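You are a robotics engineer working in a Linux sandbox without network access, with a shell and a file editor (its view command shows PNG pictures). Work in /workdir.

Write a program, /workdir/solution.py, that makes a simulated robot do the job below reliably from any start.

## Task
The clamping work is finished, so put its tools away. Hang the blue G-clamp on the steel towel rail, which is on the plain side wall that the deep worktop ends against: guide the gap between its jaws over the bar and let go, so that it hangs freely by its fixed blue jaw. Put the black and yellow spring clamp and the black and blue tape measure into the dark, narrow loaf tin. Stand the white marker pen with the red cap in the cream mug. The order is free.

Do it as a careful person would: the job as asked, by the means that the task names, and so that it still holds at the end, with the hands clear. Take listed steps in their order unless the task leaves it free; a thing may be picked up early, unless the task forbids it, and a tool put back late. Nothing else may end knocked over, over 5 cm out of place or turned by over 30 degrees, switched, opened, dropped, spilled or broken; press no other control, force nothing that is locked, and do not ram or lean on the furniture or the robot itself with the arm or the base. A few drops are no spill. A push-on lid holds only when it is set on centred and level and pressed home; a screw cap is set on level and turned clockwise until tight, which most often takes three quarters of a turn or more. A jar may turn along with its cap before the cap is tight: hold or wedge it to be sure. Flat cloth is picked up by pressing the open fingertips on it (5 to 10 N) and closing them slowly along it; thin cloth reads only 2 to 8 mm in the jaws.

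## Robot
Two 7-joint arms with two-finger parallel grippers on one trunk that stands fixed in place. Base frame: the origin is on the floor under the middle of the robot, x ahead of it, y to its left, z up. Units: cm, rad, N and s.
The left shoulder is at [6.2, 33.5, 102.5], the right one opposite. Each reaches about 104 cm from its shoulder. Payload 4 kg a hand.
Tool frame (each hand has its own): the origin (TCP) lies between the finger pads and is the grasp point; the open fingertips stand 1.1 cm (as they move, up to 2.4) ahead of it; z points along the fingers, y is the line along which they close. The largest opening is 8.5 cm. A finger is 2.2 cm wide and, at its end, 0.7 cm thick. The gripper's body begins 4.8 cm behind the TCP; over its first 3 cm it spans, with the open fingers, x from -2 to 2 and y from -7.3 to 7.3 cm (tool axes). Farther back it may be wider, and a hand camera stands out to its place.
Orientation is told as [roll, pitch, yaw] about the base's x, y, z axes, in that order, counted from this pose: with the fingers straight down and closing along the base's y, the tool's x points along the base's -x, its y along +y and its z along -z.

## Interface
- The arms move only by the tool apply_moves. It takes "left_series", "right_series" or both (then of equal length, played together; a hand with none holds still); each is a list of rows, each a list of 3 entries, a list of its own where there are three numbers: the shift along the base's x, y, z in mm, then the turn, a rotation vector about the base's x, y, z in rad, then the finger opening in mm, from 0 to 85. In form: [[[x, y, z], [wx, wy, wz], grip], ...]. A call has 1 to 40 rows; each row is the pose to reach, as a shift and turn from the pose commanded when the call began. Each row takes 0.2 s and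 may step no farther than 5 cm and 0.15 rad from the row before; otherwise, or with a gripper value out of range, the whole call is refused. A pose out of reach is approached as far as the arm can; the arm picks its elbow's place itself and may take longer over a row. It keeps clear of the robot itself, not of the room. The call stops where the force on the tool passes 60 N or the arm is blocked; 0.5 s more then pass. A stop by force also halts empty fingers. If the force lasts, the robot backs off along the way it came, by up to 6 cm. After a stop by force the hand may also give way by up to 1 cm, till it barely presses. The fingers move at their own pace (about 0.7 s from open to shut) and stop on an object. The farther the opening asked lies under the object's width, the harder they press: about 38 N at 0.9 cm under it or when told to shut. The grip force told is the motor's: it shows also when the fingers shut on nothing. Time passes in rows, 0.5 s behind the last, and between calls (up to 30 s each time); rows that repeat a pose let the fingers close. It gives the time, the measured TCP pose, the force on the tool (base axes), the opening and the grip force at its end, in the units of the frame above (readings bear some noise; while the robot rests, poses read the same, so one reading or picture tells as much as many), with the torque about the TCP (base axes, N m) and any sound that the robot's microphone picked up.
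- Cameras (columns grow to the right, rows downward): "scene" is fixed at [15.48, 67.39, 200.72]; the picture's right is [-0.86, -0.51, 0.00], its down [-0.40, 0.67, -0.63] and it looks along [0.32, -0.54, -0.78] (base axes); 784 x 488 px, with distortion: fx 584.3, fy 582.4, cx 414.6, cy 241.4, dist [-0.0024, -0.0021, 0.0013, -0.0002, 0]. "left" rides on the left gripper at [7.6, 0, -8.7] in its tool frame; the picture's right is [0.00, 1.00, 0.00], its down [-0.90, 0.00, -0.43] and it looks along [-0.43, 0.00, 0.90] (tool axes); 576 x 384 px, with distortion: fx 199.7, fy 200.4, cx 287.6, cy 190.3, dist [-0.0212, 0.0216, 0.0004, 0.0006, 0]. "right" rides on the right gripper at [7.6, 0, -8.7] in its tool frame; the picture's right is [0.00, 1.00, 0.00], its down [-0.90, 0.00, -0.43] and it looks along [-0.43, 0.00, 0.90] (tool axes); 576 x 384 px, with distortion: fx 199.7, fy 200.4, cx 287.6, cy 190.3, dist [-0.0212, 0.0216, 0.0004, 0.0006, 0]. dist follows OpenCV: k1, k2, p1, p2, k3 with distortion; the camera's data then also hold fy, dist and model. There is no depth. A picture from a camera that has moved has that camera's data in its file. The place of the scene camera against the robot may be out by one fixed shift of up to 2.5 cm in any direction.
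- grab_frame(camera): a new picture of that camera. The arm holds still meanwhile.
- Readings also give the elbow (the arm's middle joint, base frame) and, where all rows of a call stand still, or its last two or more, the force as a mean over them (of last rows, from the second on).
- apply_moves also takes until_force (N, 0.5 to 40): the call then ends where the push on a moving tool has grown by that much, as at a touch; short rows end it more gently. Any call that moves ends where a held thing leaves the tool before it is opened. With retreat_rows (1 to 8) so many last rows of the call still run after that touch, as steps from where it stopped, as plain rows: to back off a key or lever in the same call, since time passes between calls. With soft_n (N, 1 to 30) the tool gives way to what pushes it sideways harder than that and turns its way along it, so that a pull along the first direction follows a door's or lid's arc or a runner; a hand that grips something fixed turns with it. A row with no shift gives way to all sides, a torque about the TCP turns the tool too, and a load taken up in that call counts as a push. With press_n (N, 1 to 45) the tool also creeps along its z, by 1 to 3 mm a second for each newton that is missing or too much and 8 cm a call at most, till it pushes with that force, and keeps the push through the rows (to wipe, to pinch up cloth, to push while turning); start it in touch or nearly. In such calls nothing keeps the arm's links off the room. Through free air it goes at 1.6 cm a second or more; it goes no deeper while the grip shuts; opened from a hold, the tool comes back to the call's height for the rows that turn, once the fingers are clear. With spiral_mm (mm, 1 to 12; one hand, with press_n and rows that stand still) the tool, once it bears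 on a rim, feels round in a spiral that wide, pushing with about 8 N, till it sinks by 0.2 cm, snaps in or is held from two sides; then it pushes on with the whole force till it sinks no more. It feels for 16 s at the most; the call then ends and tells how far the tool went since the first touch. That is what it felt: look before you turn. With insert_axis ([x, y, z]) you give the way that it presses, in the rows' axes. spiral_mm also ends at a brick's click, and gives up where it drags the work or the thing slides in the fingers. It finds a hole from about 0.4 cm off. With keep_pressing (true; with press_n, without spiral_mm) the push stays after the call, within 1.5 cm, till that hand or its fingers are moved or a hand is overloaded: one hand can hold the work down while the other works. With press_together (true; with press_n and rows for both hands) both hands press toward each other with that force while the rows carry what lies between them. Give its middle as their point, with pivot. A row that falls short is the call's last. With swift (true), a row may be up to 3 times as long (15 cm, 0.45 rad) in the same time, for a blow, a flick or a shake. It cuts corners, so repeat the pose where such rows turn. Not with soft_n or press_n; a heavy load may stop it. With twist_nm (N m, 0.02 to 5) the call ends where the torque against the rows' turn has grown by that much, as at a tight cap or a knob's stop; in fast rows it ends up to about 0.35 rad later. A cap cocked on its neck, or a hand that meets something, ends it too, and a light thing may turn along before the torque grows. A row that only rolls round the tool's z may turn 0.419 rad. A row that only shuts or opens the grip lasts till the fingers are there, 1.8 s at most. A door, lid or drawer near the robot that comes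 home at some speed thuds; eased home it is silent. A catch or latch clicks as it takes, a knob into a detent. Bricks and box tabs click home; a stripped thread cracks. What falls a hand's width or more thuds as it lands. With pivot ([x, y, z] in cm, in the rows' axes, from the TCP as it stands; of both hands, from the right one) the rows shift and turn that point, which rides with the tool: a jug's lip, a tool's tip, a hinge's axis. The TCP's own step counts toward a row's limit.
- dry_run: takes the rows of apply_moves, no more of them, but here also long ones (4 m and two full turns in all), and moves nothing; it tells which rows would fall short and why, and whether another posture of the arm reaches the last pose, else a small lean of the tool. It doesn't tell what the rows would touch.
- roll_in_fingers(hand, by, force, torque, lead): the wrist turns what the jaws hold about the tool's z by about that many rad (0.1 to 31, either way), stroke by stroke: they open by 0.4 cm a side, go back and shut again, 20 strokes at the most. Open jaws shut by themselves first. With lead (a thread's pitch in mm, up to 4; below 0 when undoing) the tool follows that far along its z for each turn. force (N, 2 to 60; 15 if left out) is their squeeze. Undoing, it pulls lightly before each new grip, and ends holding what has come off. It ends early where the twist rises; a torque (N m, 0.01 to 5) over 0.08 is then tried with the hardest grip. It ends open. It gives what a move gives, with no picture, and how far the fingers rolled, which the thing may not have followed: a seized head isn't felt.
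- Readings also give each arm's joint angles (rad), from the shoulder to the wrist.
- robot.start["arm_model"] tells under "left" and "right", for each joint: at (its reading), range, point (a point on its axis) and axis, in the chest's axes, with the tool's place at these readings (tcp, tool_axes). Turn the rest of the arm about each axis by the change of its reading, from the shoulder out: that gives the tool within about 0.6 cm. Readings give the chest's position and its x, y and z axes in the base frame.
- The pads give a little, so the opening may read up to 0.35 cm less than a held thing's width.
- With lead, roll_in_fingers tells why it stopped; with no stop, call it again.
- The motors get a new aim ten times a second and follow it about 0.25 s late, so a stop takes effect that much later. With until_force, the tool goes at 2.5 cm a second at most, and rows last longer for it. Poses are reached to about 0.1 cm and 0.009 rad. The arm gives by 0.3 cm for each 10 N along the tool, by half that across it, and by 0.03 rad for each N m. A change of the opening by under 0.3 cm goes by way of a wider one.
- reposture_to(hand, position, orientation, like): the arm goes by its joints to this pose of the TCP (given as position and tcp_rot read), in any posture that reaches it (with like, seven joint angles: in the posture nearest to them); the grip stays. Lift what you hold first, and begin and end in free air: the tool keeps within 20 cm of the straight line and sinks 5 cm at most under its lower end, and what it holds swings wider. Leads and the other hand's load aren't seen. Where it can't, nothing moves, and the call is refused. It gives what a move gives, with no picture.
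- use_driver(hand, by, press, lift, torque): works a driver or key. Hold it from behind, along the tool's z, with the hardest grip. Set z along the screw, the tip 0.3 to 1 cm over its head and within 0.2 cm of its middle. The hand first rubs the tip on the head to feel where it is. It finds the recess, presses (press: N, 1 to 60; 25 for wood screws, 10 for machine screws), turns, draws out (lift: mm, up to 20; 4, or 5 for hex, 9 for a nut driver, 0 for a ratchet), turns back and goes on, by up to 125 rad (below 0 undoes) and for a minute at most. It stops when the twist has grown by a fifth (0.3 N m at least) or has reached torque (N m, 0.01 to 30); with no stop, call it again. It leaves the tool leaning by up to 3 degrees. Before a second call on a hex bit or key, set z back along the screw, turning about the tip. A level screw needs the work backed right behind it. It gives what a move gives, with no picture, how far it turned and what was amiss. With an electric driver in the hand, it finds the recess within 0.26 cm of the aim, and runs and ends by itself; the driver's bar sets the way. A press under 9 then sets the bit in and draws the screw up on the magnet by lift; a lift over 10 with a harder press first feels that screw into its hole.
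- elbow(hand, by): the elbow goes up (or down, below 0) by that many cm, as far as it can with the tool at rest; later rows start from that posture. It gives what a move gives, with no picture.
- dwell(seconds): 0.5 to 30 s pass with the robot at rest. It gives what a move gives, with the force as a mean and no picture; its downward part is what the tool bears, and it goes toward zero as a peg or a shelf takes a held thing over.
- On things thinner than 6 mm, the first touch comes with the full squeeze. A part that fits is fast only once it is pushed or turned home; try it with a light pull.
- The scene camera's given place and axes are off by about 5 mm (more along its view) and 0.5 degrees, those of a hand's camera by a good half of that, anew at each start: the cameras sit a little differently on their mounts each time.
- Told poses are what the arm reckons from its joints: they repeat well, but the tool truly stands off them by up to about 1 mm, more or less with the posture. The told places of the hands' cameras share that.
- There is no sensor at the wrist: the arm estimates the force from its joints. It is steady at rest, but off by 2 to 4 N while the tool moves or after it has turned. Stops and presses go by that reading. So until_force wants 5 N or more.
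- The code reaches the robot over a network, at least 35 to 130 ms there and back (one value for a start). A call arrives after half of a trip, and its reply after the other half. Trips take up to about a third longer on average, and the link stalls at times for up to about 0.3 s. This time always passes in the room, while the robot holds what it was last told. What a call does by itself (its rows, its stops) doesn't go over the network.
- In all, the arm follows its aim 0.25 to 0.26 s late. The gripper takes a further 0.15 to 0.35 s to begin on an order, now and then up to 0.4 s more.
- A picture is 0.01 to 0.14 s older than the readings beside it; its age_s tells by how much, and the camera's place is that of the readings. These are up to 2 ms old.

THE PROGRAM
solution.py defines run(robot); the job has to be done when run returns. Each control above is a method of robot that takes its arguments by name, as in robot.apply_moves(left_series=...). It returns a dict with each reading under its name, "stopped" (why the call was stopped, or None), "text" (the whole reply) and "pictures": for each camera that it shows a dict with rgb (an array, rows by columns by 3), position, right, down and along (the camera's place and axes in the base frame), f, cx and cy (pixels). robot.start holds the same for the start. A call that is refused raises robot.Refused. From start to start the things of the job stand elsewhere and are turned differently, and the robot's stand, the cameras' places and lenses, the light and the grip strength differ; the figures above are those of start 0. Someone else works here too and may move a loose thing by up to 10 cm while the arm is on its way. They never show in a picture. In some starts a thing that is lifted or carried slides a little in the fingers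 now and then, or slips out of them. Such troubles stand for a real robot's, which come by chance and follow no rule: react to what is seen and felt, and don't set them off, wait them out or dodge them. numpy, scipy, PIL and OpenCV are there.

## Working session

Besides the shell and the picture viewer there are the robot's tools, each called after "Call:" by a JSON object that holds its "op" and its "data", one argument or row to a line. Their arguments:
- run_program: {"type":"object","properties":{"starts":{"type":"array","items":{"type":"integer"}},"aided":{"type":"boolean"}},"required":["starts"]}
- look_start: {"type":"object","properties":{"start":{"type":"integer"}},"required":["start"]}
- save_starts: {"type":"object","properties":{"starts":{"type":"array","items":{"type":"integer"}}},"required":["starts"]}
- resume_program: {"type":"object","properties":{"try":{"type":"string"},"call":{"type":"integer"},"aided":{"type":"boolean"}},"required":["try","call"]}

Start 0 reads:
time_s: 0.0
left_position: [33.16, 17.73, 122.33]
left_tcp_rot: [0.0, 0.0, -0.002]
left_ft_force: [0.0, 0.0, 0.0]
left_ft_torque: [0.0, 0.0, 0.0]
left_gripper_width: 8.51
left_gripper_force: 0.1
left_joint angles: [0.353, 0.028, -0.161, 1.262, 0.003, 1.852, 2.63]
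left_elbow: [7.19, 33.1, 144.49]
right_position: [35.24, -13.06, 117.68]
right_tcp_rot: [0.0, 0.0, 0.0]
right_ft_force: [0.0, 0.0, 0.0]
right_ft_torque: [0.0, 0.0, 0.0]
right_gripper_width: 8.51
right_gripper_force: 0.1
right_joint angles: [0.59, 0.103, -0.005, 1.332, 0.002, 1.709, 2.546]
right_elbow: [9.89, -31.1, 144.29]
chest position: [0.02, 0.0, 102.48]
chest axes: [[1.0, -0.0002, 0.0], [0.0002, 1.0, 0.0], [0.0, 0.0, 1.0]]
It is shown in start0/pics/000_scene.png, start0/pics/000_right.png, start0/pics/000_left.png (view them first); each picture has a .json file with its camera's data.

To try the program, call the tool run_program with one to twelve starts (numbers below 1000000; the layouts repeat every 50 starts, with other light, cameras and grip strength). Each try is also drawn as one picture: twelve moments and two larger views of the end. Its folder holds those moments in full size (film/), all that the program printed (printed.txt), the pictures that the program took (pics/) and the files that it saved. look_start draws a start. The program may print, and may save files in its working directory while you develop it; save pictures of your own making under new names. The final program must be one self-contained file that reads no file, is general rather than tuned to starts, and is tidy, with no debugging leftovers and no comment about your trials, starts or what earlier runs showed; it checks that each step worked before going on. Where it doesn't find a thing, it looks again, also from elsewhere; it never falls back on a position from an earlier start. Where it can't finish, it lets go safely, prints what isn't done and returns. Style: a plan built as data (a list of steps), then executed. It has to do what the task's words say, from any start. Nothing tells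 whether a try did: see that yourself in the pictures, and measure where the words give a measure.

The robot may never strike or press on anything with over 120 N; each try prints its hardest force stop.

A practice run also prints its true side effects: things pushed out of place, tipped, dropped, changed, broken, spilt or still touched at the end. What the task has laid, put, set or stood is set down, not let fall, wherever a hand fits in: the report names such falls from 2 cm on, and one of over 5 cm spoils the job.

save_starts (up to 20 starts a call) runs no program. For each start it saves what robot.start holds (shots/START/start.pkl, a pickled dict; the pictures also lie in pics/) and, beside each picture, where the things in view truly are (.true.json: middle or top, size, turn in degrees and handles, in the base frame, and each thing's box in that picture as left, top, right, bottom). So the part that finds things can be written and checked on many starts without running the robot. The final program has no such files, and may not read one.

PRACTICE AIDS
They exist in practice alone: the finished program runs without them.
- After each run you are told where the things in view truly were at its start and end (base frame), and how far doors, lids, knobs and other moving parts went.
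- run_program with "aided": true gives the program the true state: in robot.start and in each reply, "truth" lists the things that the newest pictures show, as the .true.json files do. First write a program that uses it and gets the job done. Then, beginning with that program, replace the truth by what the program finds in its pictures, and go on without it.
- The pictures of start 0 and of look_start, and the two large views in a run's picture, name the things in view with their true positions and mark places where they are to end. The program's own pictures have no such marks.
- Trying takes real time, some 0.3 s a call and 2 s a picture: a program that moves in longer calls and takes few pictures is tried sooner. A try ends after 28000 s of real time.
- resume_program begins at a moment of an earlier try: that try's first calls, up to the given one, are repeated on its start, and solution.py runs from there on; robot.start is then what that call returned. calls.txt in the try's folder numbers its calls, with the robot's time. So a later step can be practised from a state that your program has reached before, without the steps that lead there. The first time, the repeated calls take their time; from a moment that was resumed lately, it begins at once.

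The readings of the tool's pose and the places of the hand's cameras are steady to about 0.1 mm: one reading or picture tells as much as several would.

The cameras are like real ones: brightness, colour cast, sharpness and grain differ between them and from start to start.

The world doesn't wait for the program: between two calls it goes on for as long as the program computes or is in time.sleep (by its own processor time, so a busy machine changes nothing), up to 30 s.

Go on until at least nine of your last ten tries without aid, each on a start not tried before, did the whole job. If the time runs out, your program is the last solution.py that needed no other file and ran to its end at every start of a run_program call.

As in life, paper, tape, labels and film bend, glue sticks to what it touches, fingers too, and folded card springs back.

```bash
cd /workdir; ls -laR . | head -50; cat start0/pics/*.json; python3 -c "import cv2, scipy, numpy; print(cv2.__version__, scipy.__version__, numpy.__version__)"; nproc; free -g; pip list 2>/dev/null
```

```text
.:
total 16
drwxr-xr-x  4 agent agent 4096 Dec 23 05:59 .
drwxr-xr-x 22 root  root  4096 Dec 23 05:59 ..
drwxr-xr-x  2 agent agent 4096 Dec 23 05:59 pics
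drwxr-xr-x  3 agent agent 4096 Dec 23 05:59 start0

./pics:
total 8
drwxr-xr-x 2 agent agent 4096 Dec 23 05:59 .
drwxr-xr-x 4 agent agent 4096 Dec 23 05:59 ..

./start0:
total 12
drwxr-xr-x 3 agent agent 4096 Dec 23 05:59 .
drwxr-xr-x 4 agent agent 4096 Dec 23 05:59 ..
drwxr-xr-x 2 agent agent 4096 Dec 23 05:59 pics

./start0/pics:
total 1036
drwxr-xr-x 2 agent agent   4096 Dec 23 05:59 .
drwxr-xr-x 3 agent agent   4096 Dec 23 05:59 ..
-rw-r--r-- 1 agent agent    273 Jan  1  1970 000_left.json
-rw-r--r-- 1 agent agent 259830 Jan  1  1970 000_left.png
-rw-r--r-- 1 agent agent    271 Jan  1  1970 000_right.json
-rw-r--r-- 1 agent agent 225652 Jan  1  1970 000_right.png
-rw-r--r-- 1 agent agent    277 Jan  1  1970 000_scene.json
-rw-r--r-- 1 agent agent 546066 Jan  1  1970 000_scene.png
{"position": [25.52, 17.67, 131.11], "right": [0.0015, 1.0, -0.0002], "down": [0.9028, -0.0013, 0.4301], "along": [0.4301, -0.0008, -0.9028], "f": 199.7, "cx": 287.6, "cy": 190.3, "fy": 200.4, "dist": [-0.0212, 0.0216, 0.0004, 0.0006, 0], "model": "radial", "age_s": 0.025}{"position": [27.59, -13.08, 126.29], "right": [-0.0005, 1.0, -0.0002], "down": [0.903, 0.0005, 0.4297], "along": [0.4297, 0.0001, -0.903], "f": 199.7, "cx": 287.6, "cy": 190.3, "fy": 200.4, "dist": [-0.0212, 0.0216, 0.0004, 0.0006, 0], "model": "radial", "age_s": 0.043}{"position": [15.48, 67.39, 200.72], "right": [-0.8575, -0.5144, 0.0], "down": [-0.3993, 0.6656, -0.6305], "along": [0.3243, -0.5406, -0.7762], "f": 584.3, "cx": 414.6, "cy": 241.4, "fy": 582.4, "dist": [-0.0024, -0.0021, 0.0013, -0.0002, 0], "model": "radial", "age_s": 0.101}4.12.0 1.16.1 2.3.5
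2
               total        used        free      shared  buff/cache   available
Mem:               3           0           3           0           0           3
Swap:              0           0           0
```

View /workdir/start0/pics/000_scene.png

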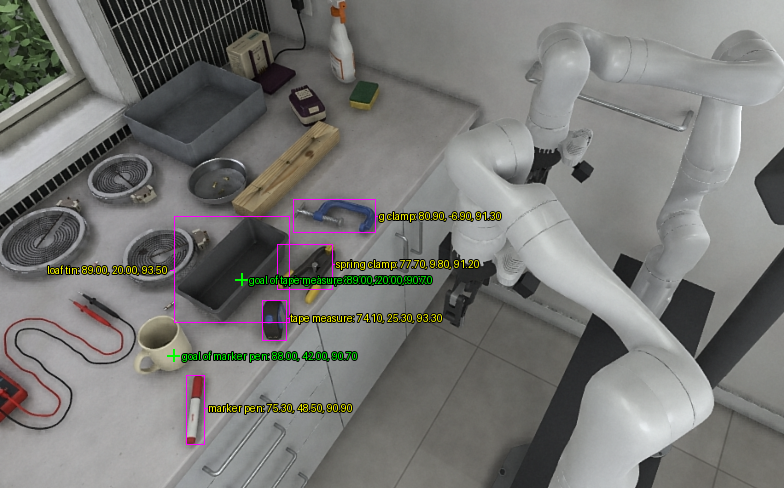

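View /workdir/start0/pics/000_right.png

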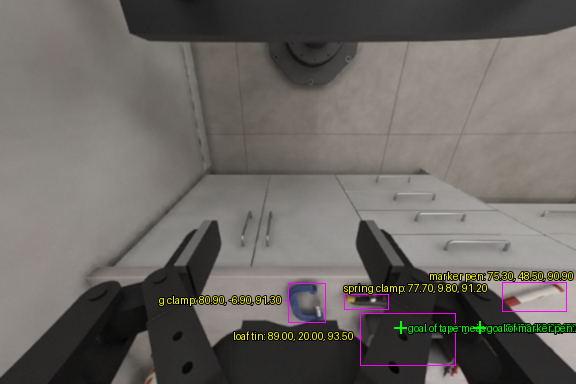

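View /workdir/start0/pics/000_left.png

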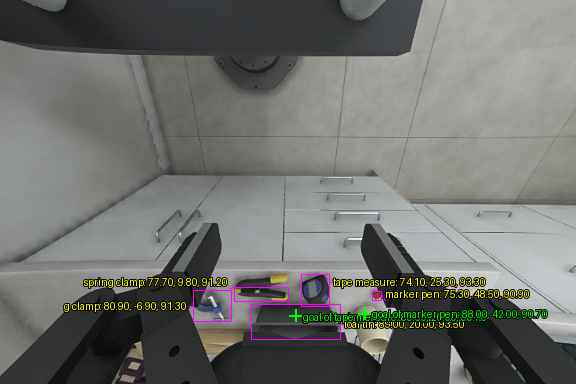

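Call:
{"op": "save_starts", "data": {
  "starts": [0,1,2,3,4,5,6,7,8,9,10,11,12,13,14,15,16,17,18,19]
}}

```text
shots/0: start.pkl, pics/000_scene.true.json, pics/000_right.true.json, pics/000_left.true.json
shots/1: start.pkl, pics/000_scene.true.json, pics/000_right.true.json, pics/000_left.true.json
shots/2: start.pkl, pics/000_scene.true.json, pics/000_right.true.json, pics/000_left.true.json
shots/3: start.pkl, pics/000_scene.true.json, pics/000_right.true.json, pics/000_left.true.json
shots/4: start.pkl, pics/000_scene.true.json, pics/000_right.true.json, pics/000_left.true.json
shots/5: start.pkl, pics/000_scene.true.json, pics/000_right.true.json, pics/000_left.true.json
shots/6: start.pkl, pics/000_scene.true.json, pics/000_right.true.json, pics/000_left.true.json
shots/7: start.pkl, pics/000_scene.true.json, pics/000_right.true.json, pics/000_left.true.json
shots/8: start.pkl, pics/000_scene.true.json, pics/000_right.true.json, pics/000_left.true.json
shots/9: start.pkl, pics/000_scene.true.json, pics/000_right.true.json, pics/000_left.true.json
shots/10: start.pkl, pics/000_scene.true.json, pics/000_right.true.json, pics/000_left.true.json
shots/11: start.pkl, pics/000_scene.true.json, pics/000_right.true.json, pics/000_left.true.json
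shots/12: start.pkl, pics/000_scene.true.json, pics/000_right.true.json, pics/000_left.true.json
shots/13: start.pkl, pics/000_scene.true.json, pics/000_right.true.json, pics/000_left.true.json
shots/14: start.pkl, pics/000_scene.true.json, pics/000_right.true.json, pics/000_left.true.json
shots/15: start.pkl, pics/000_scene.true.json, pics/000_right.true.json, pics/000_left.true.json
shots/16: start.pkl, pics/000_scene.true.json, pics/000_right.true.json, pics/000_left.true.json
shots/17: start.pkl, pics/000_scene.true.json, pics/000_right.true.json, pics/000_left.true.json
shots/18: start.pkl, pics/000_scene.true.json, pics/000_right.true.json, pics/000_left.true.json
shots/19: start.pkl, pics/000_scene.true.json, pics/000_right.true.json, pics/000_left.true.json
```

```bash
cd /workdir; ls shots/0 shots/0/pics; cat shots/0/pics/000_scene.true.json; python3 -c "
import pickle
d=pickle.load(open('shots/0/start.pkl','rb'))
for k,v in d.items():
    if k=='pictures':
        for c,p in v.items(): print(c,{a:(b.shape if a=='rgb' else b) for a,b in p.items()})
    else: print(k,repr(v))
"
```

```text
shots/0:
pics
start.pkl

shots/0/pics:
000_left.json
000_left.png
000_left.true.json
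000_right.json
000_right.png
000_right.true.json
000_scene.json
000_scene.png
000_scene.true.json
{"time_s": 0.0, "things": [{"name": "spring clamp", "centre": [77.7, 9.8, 91.2], "size": [15.2, 4.3, 2.3], "yaw": -90.0, "tilt": 2, "foot_top_z": [89.9, 92.6], "handles": [[75.5, 13.5, 91.1]], "box": [277, 244, 332, 289]}, {"name": "loaf tin", "centre": [89.0, 20.0, 93.5], "size": [25.0, 13.0, 7.0], "yaw": -90.0, "tilt": 0, "foot_top_z": [90.0, 97.0], "box": [174, 216, 289, 322]}, {"name": "tape measure", "centre": [74.1, 25.3, 93.3], "size": [7.2, 3.2, 6.7], "yaw": 121.0, "tilt": 1, "foot_top_z": [90.0, 96.7], "box": [262, 300, 286, 340]}, {"name": "marker pen", "centre": [75.3, 48.5, 90.9], "size": [13.5, 2.0, 1.8], "yaw": -52.0, "tilt": 0, "foot_top_z": [90.0, 91.8], "box": [186, 375, 204, 444]}, {"name": "mug", "top": [88.0, 42.0, 90.7], "size": [5.1, 5.1], "yaw": 90.0}, {"name": "g clamp", "centre": [80.9, -6.9, 91.3], "size": [19.4, 9.9, 2.7], "yaw": -168.0, "tilt": 0, "foot_top_z": [90.0, 92.7], "handles": [[79.3, -11.2, 91.0]], "box": [293, 199, 375, 232]}, {"name": "towel rail", "top": [35.0, -57.5, 110.7], "size": [1.6, 34.0], "yaw": -90.0}]}stopped None
text 'time_s: 0.0\nleft_position: [33.16, 17.73, 122.33]\nleft_tcp_rot: [0.0, 0.0, -0.002]\nleft_ft_force: [0.0, 0.0, 0.0]\nleft_ft_torque: [0.0, 0.0, 0.0]\nleft_gripper_width: 8.51\nleft_gripper_force: 0.1\nleft_joint angles: [0.353, 0.028, -0.161, 1.262, 0.003, 1.852, 2.63]\nleft_elbow: [7.19, 33.1, 144.49]\nright_position: [35.24, -13.06, 117.68]\nright_tcp_rot: [0.0, 0.0, 0.0]\nright_ft_force: [0.0, 0.0, 0.0]\nright_ft_torque: [0.0, 0.0, 0.0]\nright_gripper_width: 8.51\nright_gripper_force: 0.1\nright_joint angles: [0.59, 0.103, -0.005, 1.332, 0.002, 1.709, 2.546]\nright_elbow: [9.89, -31.1, 144.29]\nchest position: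 [0.02, 0.0, 102.48]\nchest axes: [[1.0, -0.0002, 0.0], [0.0002, 1.0, 0.0], [0.0, 0.0, 1.0]]'
time_s 0.0
left_position [33.16, 17.73, 122.33]
left_tcp_rot [0.0, 0.0, -0.002]
left_ft_force [0.0, 0.0, 0.0]
left_ft_torque [0.0, 0.0, 0.0]
left_gripper_width 8.51
left_gripper_force 0.1
left_joint angles [0.353, 0.028, -0.161, 1.262, 0.003, 1.852, 2.63]
left_elbow [7.19, 33.1, 144.49]
right_position [35.24, -13.06, 117.68]
right_tcp_rot [0.0, 0.0, 0.0]
right_ft_force [0.0, 0.0, 0.0]
right_ft_torque [0.0, 0.0, 0.0]
right_gripper_width 8.51
right_gripper_force 0.1
right_joint angles [0.59, 0.103, -0.005, 1.332, 0.002, 1.709, 2.546]
right_elbow [9.89, -31.1, 144.29]
chest position [0.02, 0.0, 102.48]
chest axes [[1.0, -0.0002, 0.0], [0.0002, 1.0, 0.0], [0.0, 0.0, 1.0]]
scene {'position': array([ 15.48,  67.39, 200.72]), 'right': array([-0.8575, -0.5144,  0.    ]), 'down': array([-0.3993,  0.6656, -0.6305]), 'along': array([ 0.3243, -0.5406, -0.7762]), 'f': 584.3, 'cx': 414.6, 'cy': 241.4, 'fy': 582.4, 'dist': array([-0.0024, -0.0021,  0.0013, -0.0002,  0.    ]), 'model': 'radial', 'age_s': 0.101, 'rgb': (488, 784, 3)}
right {'position': array([ 27.59, -13.08, 126.29]), 'right': array([-5.e-04,  1.e+00, -2.e-04]), 'down': array([9.030e-01, 5.000e-04, 4.297e-01]), 'along': array([ 4.297e-01,  1.000e-04, -9.030e-01]), 'f': 199.7, 'cx': 287.6, 'cy': 190.3, 'fy': 200.4, 'dist': array([-0.0212,  0.0216,  0.0004,  0.0006,  0.    ]), 'model': 'radial', 'age_s': 0.043, 'rgb': (384, 576, 3)}
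left {'position': array([ 25.52,  17.67, 131.11]), 'right': array([ 1.5e-03,  1.0e+00, -2.0e-04]), 'down': array([ 0.9028, -0.0013,  0.4301]), 'along': array([ 4.301e-01, -8.000e-04, -9.028e-01]), 'f': 199.7, 'cx': 287.6, 'cy': 190.3, 'fy': 200.4, 'dist': array([-0.0212,  0.0216,  0.0004,  0.0006,  0.    ]), 'model': 'radial', 'age_s': 0.025, 'rgb': (384, 576, 3)}
arm_model {'left': {'at': [0.35325, 0.0274, -0.16109, 1.26257, 0.00419, 1.85179, 2.63039], 'range': [[-3.05433, 3.05433], [-2.19911, 2.19911], [-3.05433, 3.05433], [0.03491, 2.53073], [-3.05433, 3.05433], [-2.04204, 2.04204], [-3.05433, 3.05433]], 'point': [[6.0, 33.0, -12.84], [6.19, 33.5, 0.0], [6.95, 33.9, 21.03], [7.17, 33.15, 42.06], [24.31, 22.77, 47.85], [33.16, 17.76, 50.79], [33.16, 17.73, 34.05]], 'axis': [[0.0, 0.0, -1.0], [0.346, 0.9382, 0.0], [0.0257, -0.0095, 0.9996], [0.4919, 0.8706, -0.0044], [0.837, -0.4715, 0.2776], [0.4909, 0.8712, -0.0004], [0.0, -0.0004, -1.0]], 'slides': [False, False, False, False, False, False, False], 'tcp': [33.16, 17.73, 19.84], 'tool_axes': [[-1.0, 0.0019, 0.0], [0.0019, 1.0, -0.0004], [0.0, -0.0004, -1.0]]}, 'right': {'at': [0.59044, 0.1021, -0.00524, 1.33134, 0.00105, 1.7085, 2.54644], 'range': [[-3.05433, 3.05433], [-2.19911, 2.19911], [-3.05433, 3.05433], [0.03491, 2.53073], [-3.05433, 3.05433], [-2.04204, 2.04204], [-3.05433, 3.05433]], 'point': [[6.0, -33.0, -12.84], [6.3, -33.45, 0.0], [8.44, -32.78, 20.93], [9.86, -31.06, 41.86], [26.59, -18.95, 44.71], [35.27, -13.05, 46.16], [35.26, -13.04, 29.41]], 'axis': [[0.0, 0.0, 1.0], [-0.5567, 0.8307, 0.0], [-0.0847, -0.0568, -0.9948], [-0.561, 0.8278, 0.0005], [-0.8201, -0.5557, -0.1369], [-0.5609, 0.8279, -0.0004], [0.0, 0.0006, 1.0]], 'slides': [False, False, False, False, False, False, False], 'tcp': [35.26, -13.05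, 15.21], 'tool_axes': [[-1.0, -0.0004, 0.0], [-0.0004, 1.0, -0.0006], [0.0, -0.0006, -1.0]]}}
```

Call:
{"op": "save_starts", "data": {
  "starts": [20,21,22,23,24,25,26,27,28,29,30,31,32,33,34,35,36,37,38,39]
}}

```text
shots/20: start.pkl, pics/000_scene.true.json, pics/000_right.true.json, pics/000_left.true.json
shots/21: start.pkl, pics/000_scene.true.json, pics/000_right.true.json, pics/000_left.true.json
shots/22: start.pkl, pics/000_scene.true.json, pics/000_right.true.json, pics/000_left.true.json
shots/23: start.pkl, pics/000_scene.true.json, pics/000_right.true.json, pics/000_left.true.json
shots/24: start.pkl, pics/000_scene.true.json, pics/000_right.true.json, pics/000_left.true.json
shots/25: start.pkl, pics/000_scene.true.json, pics/000_right.true.json, pics/000_left.true.json
shots/26: start.pkl, pics/000_scene.true.json, pics/000_right.true.json, pics/000_left.true.json
shots/27: start.pkl, pics/000_scene.true.json, pics/000_right.true.json, pics/000_left.true.json
shots/28: start.pkl, pics/000_scene.true.json, pics/000_right.true.json, pics/000_left.true.json
shots/29: start.pkl, pics/000_scene.true.json, pics/000_right.true.json, pics/000_left.true.json
shots/30: start.pkl, pics/000_scene.true.json, pics/000_right.true.json, pics/000_left.true.json
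shots/31: start.pkl, pics/000_scene.true.json, pics/000_right.true.json, pics/000_left.true.json
shots/32: start.pkl, pics/000_scene.true.json, pics/000_right.true.json, pics/000_left.true.json
shots/33: start.pkl, pics/000_scene.true.json, pics/000_right.true.json, pics/000_left.true.json
shots/34: start.pkl, pics/000_scene.true.json, pics/000_right.true.json, pics/000_left.true.json
shots/35: start.pkl, pics/000_scene.true.json, pics/000_right.true.json, pics/000_left.true.json
shots/36: start.pkl, pics/000_scene.true.json, pics/000_right.true.json, pics/000_left.true.json
shots/37: start.pkl, pics/000_scene.true.json, pics/000_right.true.json, pics/000_left.true.json
shots/38: start.pkl, pics/000_scene.true.json, pics/000_right.true.json, pics/000_left.true.json
shots/39: start.pkl, pics/000_scene.true.json, pics/000_right.true.json, pics/000_left.true.json
```

```bash
cd /workdir; cat > tab.py <<'E'
import json,pickle,glob,os
import numpy as np
ss=sorted(int(s) for s in os.listdir('shots'))
for s in ss:
    d=pickle.load(open(f'shots/{s}/start.pkl','rb'))
    T={}
    for c in ['scene','left','right']:
        for t in json.load(open(f'shots/{s}/pics/000_{c}.true.json'))['things']: T.setdefault(t['name'],t)
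    o=f"{s:2d} cam{np.round(d['pictures']['scene']['position']).astype(int).tolist()} "
    for n in ['g clamp','spring clamp','tape measure','marker pen','loaf tin','mug','towel rail']:
        t=T.get(n)
        if t is None: o+=f'| {n} none';continue
        o+=f"|{n[:2]} {t.get('centre',t.get('top'))} {t['yaw']:.0f} "
    print(o, [k for k in T if k not in ['g clamp','spring clamp','tape measure','marker pen','loaf tin','mug','towel rail']])
for s in ss:
    T={}
    for c in ['scene','left','right']:
        for t in json.load(open(f'shots/{s}/pics/000_{c}.true.json'))['things']: T.setdefault(t['name'],t)
    d=pickle.load(open(f'shots/{s}/start.pkl','rb'))
    print(s,[T[n]['size'] for n in sorted(T)],d['left_position'],d['right_position'],d['chest position'])
E
python3 tab.py
```

```text
 0 cam[15, 67, 201] |g  [80.9, -6.9, 91.3] -168 |sp [77.7, 9.8, 91.2] -90 |ta [74.1, 25.3, 93.3] 121 |ma [75.3, 48.5, 90.9] -52 |lo [89.0, 20.0, 93.5] -90 |mu [88.0, 42.0, 90.7] 90 |to [35.0, -57.5, 110.7] -90  []
 1 cam[95, 71, 176] |g  [86.6, 11.4, 91.3] -82 |sp [71.7, 21.3, 91.2] 29 |ta [47.6, 34.6, 93.3] 10 |ma [40.6, 49.9, 90.9] 132 |lo [62.9, 41.7, 93.5] -45 |mu [46.6, 56.6, 90.7] 135 |to [79.6, -51.2, 110.7] -45  []
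 2 cam[114, 72, 172] |g  [83.9, -27.1, 91.3] -123 |sp [77.7, -0.2, 91.2] -90 |ta [76.0, 17.3, 93.3] 46 |ma [76.3, 46.8, 90.9] -120 |lo [89.0, 10.0, 93.5] -90 | mug none|to [35.0, -67.5, 110.7] -90  []
 3 cam[110, 21, 205] |g  [66.5, -15.5, 91.3] 81 |sp [62.7, 14.9, 91.2] -90 |ta [61.8, 36.1, 93.3] -5 |ma [61.5, 62.0, 90.9] 122 |lo [74.0, 25.0, 93.5] -90 |mu [58.9, 44.9, 90.7] 84 |to [20.0, -52.5, 110.7] -90  []
 4 cam[106, -35, 192] |g  [62.4, -31.2, 91.3] 70 |sp [57.7, -5.2, 91.2] -90 |ta [54.8, 12.8, 93.3] -29 |ma [56.2, 34.4, 90.9] 150 |lo [69.0, 5.0, 93.5] -90 |mu [69.8, 32.1, 90.7] -89 |to [15.0, -72.5, 110.7] -90  []
 5 cam[52, 95, 175] |g  [79.7, 8.3, 91.3] -24 |sp [64.3, 22.5, 91.2] -158 |ta [33.0, 41.8, 93.3] -128 |ma [39.0, 54.6, 90.9] -154 |lo [55.8, 41.7, 93.5] -45 |mu [25.7, 67.3, 90.7] 176 |to [72.5, -51.2, 110.7] -45  ['13 amp fuse']
 6 cam[96, 52, 194] |g  [66.2, 21.8, 91.3] -41 |sp [44.4, 37.2, 91.2] -45 |ta [34.7, 46.6, 93.3] 162 |ma [21.6, 55.3, 90.9] -68 |lo [45.2, 52.3, 93.5] -45 |mu [17.1, 70.3, 90.7] 78 |to [61.9, -40.6, 110.7] -45  ['13 amp fuse', 'flat bit', 'left batten screw', 'scorched heating element']
 7 cam[67, 79, 203] |g  [60.7, 27.2, 91.3] -121 |sp [38.3, 41.1, 91.2] 152 |ta [26.8, 52.3, 93.3] -25 |ma [19.4, 64.8, 90.9] 76 |lo [41.7, 55.9, 93.5] -45 | mug none|to [58.4, -37.1, 110.7] -45  ['flat bit', 'left batten screw', '13 amp fuse', 'scorched heating element']
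 8 cam[100, 78, 179] |g  [65.6, 23.6, 91.3] 63 |sp [44.4, 37.2, 91.2] -45 |ta [28.6, 47.5, 93.3] -177 |ma [6.2, 69.5, 90.9] 119 |lo [45.3, 52.3, 93.5] -45 |mu [22.3, 73.5, 90.7] 165 |to [61.9, -40.7, 110.7] -45  []
 9 cam[44, 105, 183] |g  [71.1, 20.8, 91.3] 137 |sp [47.9, 40.7, 91.2] -45 |ta [31.5, 52.9, 93.3] -157 |ma [14.0, 69.7, 90.9] -67 |lo [48.8, 55.9, 93.5] -45 |mu [28.0, 70.7, 90.7] 75 |to [65.4, -37.1, 110.7] -45  ['flat bit', '13 amp fuse']
10 cam[79, 63, 199] |g  [72.8, 14.6, 91.3] 36 |sp [55.2, 26.6, 91.2] 128 |ta [34.3, 42.6, 93.3] -63 |ma [24.9, 64.6, 90.9] 76 |lo [55.8, 41.7, 93.5] -45 |mu [36.2, 56.4, 90.7] -53 |to [72.5, -51.2, 110.7] -45  []
11 cam[62, 63, 203] |g  [71.1, 13.3, 91.3] 128 |sp [48.0, 26.6, 91.2] -45 |ta [35.1, 34.6, 93.3] -72 |ma [9.0, 56.9, 90.9] -44 |lo [48.8, 41.7, 93.5] -45 |mu [30.3, 54.1, 90.7] 14 |to [65.4, -51.3, 110.7] -45  []
12 cam[89, 68, 225] |g  [71.8, -34.7, 91.3] 112 |sp [67.7, -10.1, 91.2] -90 |ta [74.6, 18.0, 93.3] 88 |ma [73.5, 27.0, 90.9] -22 |lo [79.0, 0.0, 93.5] -90 |mu [80.7, 37.8, 90.7] 104 |to [25.0, -77.5, 110.7] -90  []
13 cam[77, 81, 175] |g  [86.3, 3.7, 91.3] -148 |sp [62.1, 19.5, 91.2] -45 |ta [42.7, 33.5, 93.3] 154 |ma [45.8, 51.1, 90.9] 30 |lo [62.9, 34.6, 93.5] -45 |mu [30.1, 57.4, 90.7] 108 |to [79.5, -58.3, 110.7] -45  []
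14 cam[114, 43, 180] |g  [62.8, -21.2, 91.3] 156 |sp [56.7, 0.3, 91.3] -14 |ta [57.2, 26.8, 93.3] -106 |ma [61.5, 40.9, 90.9] -154 |lo [69.0, 20.0, 93.5] -90 |mu [68.4, 53.8, 90.7] 148 |to [15.0, -57.5, 110.7] -90  []
15 cam[110, 61, 190] |g  [66.5, 32.8, 91.3] 173 |sp [47.9, 47.8, 91.2] -45 |ta [29.9, 60.9, 93.3] -143 |ma [21.7, 72.2, 90.9] -1 |lo [48.8, 63.0, 93.5] -45 | mug none|to [65.4, -30.0, 110.7] -45  ['flat bit']
16 cam[100, 48, 202] |g  [64.8, -4.7, 91.3] 144 |sp [61.9, 14.5, 91.2] 74 |ta [58.8, 29.6, 93.3] 84 |ma [59.8, 62.8, 90.9] 172 |lo [74.0, 25.0, 93.5] -90 |mu [68.9, 47.2, 90.7] 41 |to [20.0, -52.5, 110.7] -90  []
17 cam[92, 57, 189] |g  [86.8, -2.0, 91.3] 114 |sp [66.4, 13.9, 91.2] 145 |ta [49.5, 33.1, 93.3] -39 |ma [45.3, 41.6, 90.9] 53 |lo [62.9, 34.6, 93.5] -45 |mu [41.9, 54.0, 90.7] -45 |to [79.5, -58.3, 110.7] -45  []
18 cam[73, 71, 208] |g  [66.7, 26.4, 91.3] 3 |sp [47.9, 40.7, 91.2] -45 |ta [34.8, 53.9, 93.3] -49 |ma [17.6, 79.9, 90.9] -20 |lo [48.8, 55.9, 93.5] -45 |mu [31.5, 65.9, 90.7] 52 |to [65.4, -37.1, 110.7] -45  ['13 amp fuse']
19 cam[102, -13, 209] |g  [63.0, -13.6, 91.3] -2 |sp [57.7, 9.8, 91.2] -90 |ta [57.8, 27.4, 93.3] -86 |ma [63.5, 44.7, 90.9] -57 |lo [69.0, 20.0, 93.5] -90 |mu [60.4, 63.3, 90.7] -36 |to [15.0, -57.5, 110.7] -90  []
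20 cam[29, 65, 202] |g  [90.7, 11.0, 91.3] 167 |sp [69.2, 26.6, 91.2] -45 |ta [53.8, 36.8, 93.3] -65 |ma [45.0, 67.0, 90.9] -74 |lo [70.0, 41.7, 93.5] -45 |mu [51.9, 50.9, 90.7] 139 |to [86.6, -51.2, 110.7] -45  []
21 cam[100, -5, 205] |g  [68.3, -35.9, 91.3] -113 |sp [62.7, -10.1, 91.2] -90 |ta [63.4, 6.0, 93.3] -79 |ma [61.5, 35.5, 90.9] 92 |lo [74.0, 0.0, 93.5] -90 |mu [73.1, 35.3, 90.7] -74 |to [20.0, -77.5, 110.7] -90  []
22 cam[108, 23, 195] |g  [67.0, -33.0, 91.3] 79 |sp [60.8, -4.0, 91.3] -65 |ta [62.8, 25.3, 93.3] 71 |ma [67.1, 42.6, 90.9] -28 |lo [74.0, 5.0, 93.5] -90 |mu [74.8, 32.6, 90.7] -91 |to [20.0, -72.5, 110.7] -90  []
23 cam[96, 42, 197] |g  [62.9, -30.3, 91.3] -148 |sp [55.9, -3.9, 91.2] 87 |ta [55.6, 17.7, 93.3] -46 |ma [55.4, 27.2, 90.9] -4 |lo [69.0, 10.0, 93.5] -90 |mu [64.9, 52.8, 90.7] 4 |to [15.0, -67.5, 110.7] -90  []
24 cam[65, 114, 226] |g  [72.7, 31.0, 91.3] 3 |sp [51.5, 44.2, 91.2] -45 |ta [28.3, 63.0, 93.3] 18 |ma [19.7, 76.2, 90.9] 117 |lo [52.3, 59.4, 93.5] -45 |mu [35.8, 71.7, 90.7] 68 |to [69.0, -33.6, 110.7] -45  ['13 amp fuse']
25 cam[92, 42, 201] |g  [65.5, 21.3, 91.3] 136 |sp [46.6, 35.1, 91.2] 145 |ta [30.6, 50.6, 93.3] -78 |ma [19.4, 61.2, 90.9] 142 |lo [45.2, 52.3, 93.5] -45 |mu [23.7, 70.9, 90.7] -44 |to [61.9, -40.6, 110.7] -45  ['flat bit', '13 amp fuse', 'left batten screw', 'scorched heating element']
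26 cam[70, 84, 191] |g  [66.4, 23.6, 91.3] 47 |sp [55.0, 33.6, 91.2] -45 |ta [37.3, 48.7, 93.3] 114 |ma [22.1, 66.3, 90.9] 27 |lo [55.8, 48.8, 93.5] -45 |mu [37.7, 68.5, 90.7] -141 |to [72.5, -44.2, 110.7] -45  []
27 cam[32, 104, 184] |g  [67.9, 25.0, 91.3] -177 |sp [48.9, 40.1, 91.2] 134 |ta [49.2, 31.7, 93.3] 134 |ma [32.8, 75.8, 90.9] 122 |lo [48.8, 55.9, 93.5] -45 |mu [13.2, 71.7, 94.7] -41 |to [65.4, -37.1, 110.7] -45  ['13 amp fuse', 'flat bit']
28 cam[70, 104, 182] |g  [65.1, 31.9, 91.3] 65 |sp [44.4, 44.2, 91.2] -45 |ta [29.0, 51.1, 93.3] 132 |ma [23.1, 69.7, 90.9] 57 |lo [45.3, 59.4, 93.5] -45 | mug none|to [61.9, -33.6, 110.7] -45  ['flat bit', '13 amp fuse', 'left batten screw']
29 cam[107, 7, 196] |g  [54.7, -17.4, 91.3] 79 |sp [52.7, 4.9, 91.2] -90 |ta [49.3, 19.0, 93.3] -90 |ma [57.8, 41.5, 90.9] 177 |lo [64.0, 15.0, 93.5] -90 |mu [63.3, 52.5, 90.7] -2 |to [10.0, -62.5, 110.7] -90  ['support batten']
30 cam[123, 7, 176] |g  [65.0, -33.3, 91.3] 176 |sp [62.7, -10.2, 91.2] -90 |ta [60.4, 9.1, 93.3] -167 |ma [64.7, 33.1, 90.9] 91 |lo [74.0, 0.0, 93.5] -90 |mu [58.2, 18.4, 90.7] -7 |to [20.0, -77.5, 110.7] -90  []
31 cam[93, 57, 194] |g  [84.3, 2.4, 91.3] 171 |sp [62.1, 19.5, 91.2] -45 |ta [45.6, 28.3, 93.3] 132 |ma [41.2, 40.4, 90.9] -54 |lo [62.9, 34.6, 93.5] -45 |mu [35.6, 58.8, 90.7] 64 |to [79.5, -58.3, 110.7] -45  ['13 amp fuse']
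32 cam[104, 16, 201] |g  [65.3, -23.5, 91.3] -177 |sp [62.7, -5.2, 91.2] -90 |ta [58.5, 14.9, 93.3] 16 |ma [71.4, 30.5, 90.9] 177 |lo [74.0, 5.0, 93.5] -90 |mu [66.4, 44.9, 90.7] 101 |to [20.0, -72.5, 110.7] -90  []
33 cam[117, 46, 191] |g  [88.7, 17.3, 91.3] -157 |sp [70.3, 26.0, 91.2] -47 |ta [53.4, 38.6, 93.3] 135 |ma [35.8, 51.1, 90.9] 127 |lo [70.0, 41.7, 93.5] -45 |mu [46.3, 58.6, 90.7] -126 |to [86.6, -51.3, 110.7] -45  []
34 cam[55, 98, 194] |g  [80.9, 20.5, 91.3] 123 |sp [64.9, 33.8, 91.2] -160 |ta [26.0, 66.3, 93.3] 22 |ma [24.8, 81.7, 90.9] -6 |lo [55.8, 55.9, 93.5] -45 |mu [38.6, 72.7, 90.7] 134 |to [72.5, -37.1, 110.7] -45  ['13 amp fuse']
35 cam[105, 78, 184] |g  [72.3, 28.1, 91.3] 145 |sp [51.5, 44.2, 91.2] -45 |ta [38.7, 56.5, 93.3] -173 |ma [22.0, 80.0, 90.9] 19 |lo [52.3, 59.4, 93.5] -45 |mu [28.4, 70.5, 90.7] -43 |to [68.9, -33.6, 110.7] -45  []
36 cam[75, 88, 163] |g  [75.7, 8.3, 91.3] 52 |sp [55.0, 26.6, 91.2] -45 |ta [42.8, 38.2, 93.3] -176 |ma [29.1, 48.6, 90.9] -52 |lo [55.9, 41.7, 93.5] -45 |mu [35.7, 60.2, 90.7] -179 |to [72.5, -51.3, 110.7] -45  ['13 amp fuse']
37 cam[79, 54, 202] |g  [82.3, 5.7, 91.3] 111 |sp [62.1, 19.5, 91.2] -45 |ta [52.0, 29.4, 93.3] 166 |ma [41.3, 36.3, 90.9] 88 |lo [62.9, 34.6, 93.5] -45 |mu [31.9, 58.3, 90.7] 102 |to [79.5, -58.3, 110.7] -45  ['13 amp fuse']
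38 cam[81, 101, 186] |g  [66.3, 25.3, 91.3] -70 |sp [44.4, 44.2, 91.2] -45 |ta [18.8, 63.5, 93.3] -101 |ma [6.4, 82.0, 90.9] 126 |lo [45.3, 59.4, 93.5] -45 |mu [26.3, 75.5, 90.7] 138 |to [61.9, -33.6, 110.7] -45  []
39 cam[62, 106, 173] |g  [75.0, 24.4, 91.3] -11 |sp [49.6, 45.0, 91.2] -39 |ta [39.6, 52.7, 93.3] 45 |ma [26.8, 69.3, 90.9] -57 |lo [52.3, 59.4, 93.5] -45 |mu [34.7, 76.6, 90.7] -34 |to [69.0, -33.6, 110.7] -45  []
0 [[19.4, 9.9, 2.7], [25.0, 13.0, 7.0], [13.5, 2.0, 1.8], [5.1, 5.1], [15.2, 4.3, 2.3], [7.2, 3.2, 6.7], [1.6, 34.0]] [33.16, 17.73, 122.33] [35.24, -13.06, 117.68] [0.02, 0.0, 102.48]
1 [[19.4, 9.9, 2.7], [25.0, 13.0, 7.0], [13.5, 2.0, 1.8], [5.1, 5.1], [15.2, 4.3, 2.3], [7.2, 3.2, 6.7], [1.6, 34.0]] [31.13, 21.08, 121.39] [37.15, -5.98, 117.7] [0.01, -0.01, 102.49]
2 [[19.4, 9.9, 2.7], [25.0, 13.0, 7.0], [13.5, 2.0, 1.8], [15.2, 4.3, 2.3], [7.2, 3.2, 6.7], [1.6, 34.0]] [35.47, 12.5, 117.75] [34.2, -15.7, 121.59] [-0.01, -0.01, 102.48]
3 [[19.4, 9.9, 2.7], [25.0, 13.0, 7.0], [13.5, 2.0, 1.8], [5.1, 5.1], [15.2, 4.3, 2.3], [7.2, 3.2, 6.7], [1.6, 34.0]] [37.67, 26.38, 117.69] [36.1, -10.59, 117.73] [0.01, -0.0, 102.5]
4 [[19.4, 9.9, 2.7], [25.0, 13.0, 7.0], [13.5, 2.0, 1.8], [5.1, 5.1], [15.2, 4.3, 2.3], [7.2, 3.2, 6.7], [1.6, 34.0]] [36.46, 9.28, 117.72] [31.58, -20.47, 124.42] [-0.02, 0.01, 102.48]
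5 [[0.6, 0.6, 2.5], [19.4, 9.9, 2.7], [25.0, 13.0, 7.0], [13.5, 2.0, 1.8], [5.1, 5.1], [15.2, 4.3, 2.3], [7.2, 3.2, 6.7], [1.6, 34.0]] [32.8, 32.14, 120.93] [45.87, -3.11, 117.73] [-0.0, 0.01, 102.49]
6 [[0.6, 0.6, 2.5], [0.7, 0.6, 2.4], [19.4, 9.9, 2.7], [1.0, 1.0, 3.1], [25.0, 13.0, 7.0], [13.5, 2.0, 1.8], [5.1, 5.1], [20.0, 16.5, 2.9], [15.2, 4.3, 2.3], [7.2, 3.2, 6.7], [1.6, 34.0]] [32.26, 43.72, 117.68] [36.94, 6.8, 119.82] [0.0, -0.01, 102.48]
7 [[0.6, 0.6, 2.5], [0.7, 0.6, 2.4], [19.4, 9.9, 2.7], [1.0, 1.0, 3.1], [25.0, 13.0, 7.0], [13.5, 2.0, 1.8], [20.0, 16.5, 2.9], [15.2, 4.3, 2.3], [7.2, 3.2, 6.7], [1.6, 34.0]] [33.8, 42.55, 117.7] [45.93, 1.87, 117.71] [-0.01, -0.0, 102.49]
8 [[19.4, 9.9, 2.7], [25.0, 13.0, 7.0], [13.5, 2.0, 1.8], [5.1, 5.1], [15.2, 4.3, 2.3], [7.2, 3.2, 6.7], [1.6, 34.0]] [31.6, 33.49, 124.32] [37.61, 1.18, 122.31] [-0.0, 0.01, 102.49]
9 [[0.6, 0.6, 2.5], [0.7, 0.6, 2.4], [19.4, 9.9, 2.7], [25.0, 13.0, 7.0], [13.5, 2.0, 1.8], [5.1, 5.1], [15.2, 4.3, 2.3], [7.2, 3.2, 6.7], [1.6, 34.0]] [36.12, 40.58, 117.71] [37.04, 6.58, 117.78] [-0.01, -0.0, 102.49]
10 [[19.4, 9.9, 2.7], [25.0, 13.0, 7.0], [13.5, 2.0, 1.8], [5.1, 5.1], [15.2, 4.3, 2.3], [7.2, 3.2, 6.7], [1.6, 34.0]] [37.01, 27.37, 120.42] [37.6, -1.88, 122.69] [0.0, -0.02, 102.49]
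11 [[19.4, 9.9, 2.7], [25.0, 13.0, 7.0], [13.5, 2.0, 1.8], [5.1, 5.1], [15.2, 4.3, 2.3], [7.2, 3.2, 6.7], [1.6, 34.0]] [29.63, 23.21, 123.36] [45.61, -5.42, 117.7] [-0.0, -0.01, 102.47]
12 [[19.4, 9.9, 2.7], [25.0, 13.0, 7.0], [13.5, 2.0, 1.8], [5.1, 5.1], [15.2, 4.3, 2.3], [7.2, 3.2, 6.7], [1.6, 34.0]] [37.06, 6.42, 117.71] [30.19, -22.47, 121.93] [-0.01, -0.0, 102.48]
13 [[19.4, 9.9, 2.7], [25.0, 13.0, 7.0], [13.5, 2.0, 1.8], [5.1, 5.1], [15.2, 4.3, 2.3], [7.2, 3.2, 6.7], [1.6, 34.0]] [33.41, 17.36, 122.59] [36.45, -9.36, 117.7] [-0.01, -0.01, 102.48]
14 [[19.4, 9.9, 2.7], [25.0, 13.0, 7.0], [13.5, 2.0, 1.8], [5.1, 5.1], [15.2, 4.3, 2.3], [7.2, 3.2, 6.7], [1.6, 34.0]] [40.46, 21.87, 117.72] [35.91, -11.07, 117.66] [0.0, 0.0, 102.47]
15 [[0.7, 0.6, 2.4], [19.4, 9.9, 2.7], [25.0, 13.0, 7.0], [13.5, 2.0, 1.8], [15.2, 4.3, 2.3], [7.2, 3.2, 6.7], [1.6, 34.0]] [36.18, 40.58, 117.68] [45.97, 1.27, 117.68] [0.01, 0.01, 102.48]
16 [[19.4, 9.9, 2.7], [25.0, 13.0, 7.0], [13.5, 2.0, 1.8], [5.1, 5.1], [15.2, 4.3, 2.3], [7.2, 3.2, 6.7], [1.6, 34.0]] [39.89, 22.87, 117.75] [36.48, -9.05, 120.37] [0.01, -0.0, 102.48]
17 [[19.4, 9.9, 2.7], [25.0, 13.0, 7.0], [13.5, 2.0, 1.8], [5.1, 5.1], [15.2, 4.3, 2.3], [7.2, 3.2, 6.7], [1.6, 34.0]] [34.48, 15.02, 117.72] [35.08, -13.64, 120.87] [-0.0, -0.0, 102.47]
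18 [[0.6, 0.6, 2.5], [19.4, 9.9, 2.7], [25.0, 13.0, 7.0], [13.5, 2.0, 1.8], [5.1, 5.1], [15.2, 4.3, 2.3], [7.2, 3.2, 6.7], [1.6, 34.0]] [31.63, 44.1, 122.88] [37.28, 5.32, 117.75] [-0.01, 0.0, 102.48]
19 [[19.4, 9.9, 2.7], [25.0, 13.0, 7.0], [13.5, 2.0, 1.8], [5.1, 5.1], [15.2, 4.3, 2.3], [7.2, 3.2, 6.7], [1.6, 34.0]] [39.9, 22.92, 117.68] [36.52, -8.96, 117.78] [0.0, -0.01, 102.46]
20 [[19.4, 9.9, 2.7], [25.0, 13.0, 7.0], [13.5, 2.0, 1.8], [5.1, 5.1], [15.2, 4.3, 2.3], [7.2, 3.2, 6.7], [1.6, 34.0]] [30.93, 21.42, 124.96] [37.15, -5.93, 117.68] [0.01, -0.01, 102.48]
21 [[19.4, 9.9, 2.7], [25.0, 13.0, 7.0], [13.5, 2.0, 1.8], [5.1, 5.1], [15.2, 4.3, 2.3], [7.2, 3.2, 6.7], [1.6, 34.0]] [37.19, 5.77, 117.7] [33.74, -31.24, 117.69] [0.0, 0.01, 102.48]
22 [[19.4, 9.9, 2.7], [25.0, 13.0, 7.0], [13.5, 2.0, 1.8], [5.1, 5.1], [15.2, 4.3, 2.3], [7.2, 3.2, 6.7], [1.6, 34.0]] [37.32, 4.8, 120.72] [40.29, -22.26, 117.75] [0.03, -0.01, 102.49]
23 [[19.4, 9.9, 2.7], [25.0, 13.0, 7.0], [13.5, 2.0, 1.8], [5.1, 5.1], [15.2, 4.3, 2.3], [7.2, 3.2, 6.7], [1.6, 34.0]] [35.99, 10.74, 117.72] [31.55, -20.61, 120.55] [0.0, -0.02, 102.49]
24 [[0.6, 0.6, 2.5], [19.4, 9.9, 2.7], [25.0, 13.0, 7.0], [13.5, 2.0, 1.8], [5.1, 5.1], [15.2, 4.3, 2.3], [7.2, 3.2, 6.7], [1.6, 34.0]] [31.71, 44.11, 117.68] [36.91, 7.58, 117.67] [0.01, -0.0, 102.48]
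25 [[0.6, 0.6, 2.5], [0.7, 0.6, 2.4], [19.4, 9.9, 2.7], [1.0, 1.0, 3.1], [25.0, 13.0, 7.0], [13.5, 2.0, 1.8], [5.1, 5.1], [20.0, 16.5, 2.9], [15.2, 4.3, 2.3], [7.2, 3.2, 6.7], [1.6, 34.0]] [35.1, 41.43, 117.7] [36.93, 7.02, 120.17] [0.01, 0.0, 102.48]
26 [[19.4, 9.9, 2.7], [25.0, 13.0, 7.0], [13.5, 2.0, 1.8], [5.1, 5.1], [15.2, 4.3, 2.3], [7.2, 3.2, 6.7], [1.6, 34.0]] [29.46, 35.32, 123.44] [37.28, 5.18, 119.98] [0.01, 0.01, 102.47]
27 [[0.6, 0.6, 2.5], [0.7, 0.6, 2.4], [19.4, 9.9, 2.7], [25.0, 13.0, 7.0], [13.5, 2.0, 1.8], [11.6, 7.8, 9.5], [15.2, 4.3, 2.3], [7.2, 3.2, 6.7], [1.6, 34.0]] [33.38, 42.82, 117.66] [45.92, 0.66, 117.71] [0.0, 0.01, 102.46]
28 [[0.6, 0.6, 2.5], [0.7, 0.6, 2.4], [19.4, 9.9, 2.7], [1.0, 1.0, 3.1], [25.0, 13.0, 7.0], [13.5, 2.0, 1.8], [15.2, 4.3, 2.3], [7.2, 3.2, 6.7], [1.6, 34.0]] [33.3, 42.94, 117.76] [36.99, 6.94, 117.69] [0.01, -0.0, 102.46]
29 [[19.4, 9.9, 2.7], [25.0, 13.0, 7.0], [13.5, 2.0, 1.8], [5.1, 5.1], [15.2, 4.3, 2.3], [36.0, 6.8, 4.4], [7.2, 3.2, 6.7], [1.6, 34.0]] [35.88, 11.49, 117.69] [40.35, -22.03, 117.74] [0.02, 0.0, 102.48]
30 [[19.4, 9.9, 2.7], [25.0, 13.0, 7.0], [13.5, 2.0, 1.8], [5.1, 5.1], [15.2, 4.3, 2.3], [7.2, 3.2, 6.7], [1.6, 34.0]] [37.27, 5.07, 120.55] [36.85, -27.41, 120.77] [0.0, -0.0, 102.46]
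31 [[0.6, 0.6, 2.5], [19.4, 9.9, 2.7], [25.0, 13.0, 7.0], [13.5, 2.0, 1.8], [5.1, 5.1], [15.2, 4.3, 2.3], [7.2, 3.2, 6.7], [1.6, 34.0]] [37.77, 26.22, 117.71] [36.37, -9.46, 117.71] [-0.01, -0.0, 102.49]
32 [[19.4, 9.9, 2.7], [25.0, 13.0, 7.0], [13.5, 2.0, 1.8], [5.1, 5.1], [15.2, 4.3, 2.3], [7.2, 3.2, 6.7], [1.6, 34.0]] [36.5, 9.19, 117.71] [32.17, -19.45, 123.69] [0.0, 0.01, 102.48]
33 [[19.4, 9.9, 2.7], [25.0, 13.0, 7.0], [13.5, 2.0, 1.8], [5.1, 5.1], [15.2, 4.3, 2.3], [7.2, 3.2, 6.7], [1.6, 34.0]] [36.89, 27.38, 117.76] [36.29, -10.04, 117.74] [-0.0, -0.01, 102.48]
34 [[0.6, 0.6, 2.5], [19.4, 9.9, 2.7], [25.0, 13.0, 7.0], [13.5, 2.0, 1.8], [5.1, 5.1], [15.2, 4.3, 2.3], [7.2, 3.2, 6.7], [1.6, 34.0]] [31.54, 44.24, 117.7] [45.83, 3.66, 117.68] [-0.0, -0.0, 102.47]
35 [[19.4, 9.9, 2.7], [25.0, 13.0, 7.0], [13.5, 2.0, 1.8], [5.1, 5.1], [15.2, 4.3, 2.3], [7.2, 3.2, 6.7], [1.6, 34.0]] [37.74, 39.14, 117.71] [37.6, 1.09, 123.76] [0.0, -0.01, 102.48]
36 [[0.6, 0.6, 2.5], [19.4, 9.9, 2.7], [25.0, 13.0, 7.0], [13.5, 2.0, 1.8], [5.1, 5.1], [15.2, 4.3, 2.3], [7.2, 3.2, 6.7], [1.6, 34.0]] [35.78, 28.93, 117.72] [45.8, -3.72, 117.72] [0.0, 0.0, 102.47]
37 [[0.6, 0.6, 2.5], [19.4, 9.9, 2.7], [25.0, 13.0, 7.0], [13.5, 2.0, 1.8], [5.1, 5.1], [15.2, 4.3, 2.3], [7.2, 3.2, 6.7], [1.6, 34.0]] [38.89, 24.58, 117.7] [35.81, -11.74, 117.64] [-0.0, -0.01, 102.49]
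38 [[19.4, 9.9, 2.7], [25.0, 13.0, 7.0], [13.5, 2.0, 1.8], [5.1, 5.1], [15.2, 4.3, 2.3], [7.2, 3.2, 6.7], [1.6, 34.0]] [31.51, 33.47, 119.87] [45.59, 5.61, 117.72] [0.01, -0.0, 102.48]
39 [[19.4, 9.9, 2.7], [25.0, 13.0, 7.0], [13.5, 2.0, 1.8], [5.1, 5.1], [15.2, 4.3, 2.3], [7.2, 3.2, 6.7], [1.6, 34.0]] [35.11, 41.44, 117.69] [37.14, 5.97, 120.11] [0.0, 0.01, 102.46]
```

```bash
cd /workdir; mkdir -p view; cat > mont.py <<'E'
import sys,cv2,numpy as np
def mont(files,out,cols,scale=1.0,labels=None):
    ims=[cv2.imread(f) if isinstance(f,str) else f for f in files]
    ims=[cv2.resize(i,None,fx=scale,fy=scale,interpolation=cv2.INTER_AREA if scale<1 else cv2.INTER_CUBIC) for i in ims]
    h=max(i.shape[0] for i in ims);w=max(i.shape[1] for i in ims)
    rows=(len(ims)+cols-1)//cols
    M=np.zeros((rows*h,cols*w,3),np.uint8)
    for k,i in enumerate(ims):
        y,x=k//cols*h,k%cols*w
        M[y:y+i.shape[0],x:x+i.shape[1]]=i
        if labels: cv2.putText(M,str(labels[k]),(x+4,y+16),0,0.55,(0,255,255),2)
    cv2.imwrite(out,M)
if __name__=='__main__':
    out,cols,scale=sys.argv[1],int(sys.argv[2]),float(sys.argv[3])
    fs=sys.argv[4:]
    mont(fs,out,cols,scale,[f.split('/')[-1][:-4] for f in fs])
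E
python3 -c "
from mont import mont
for k in range(0,40,6):
    ss=list(range(k,min(k+6,40)))
    mont([f'shots/{s}/pics/000_scene.png' for s in ss],f'view/sc{k}.png',2,1.0,ss)
"
```

```text
(no output)
```

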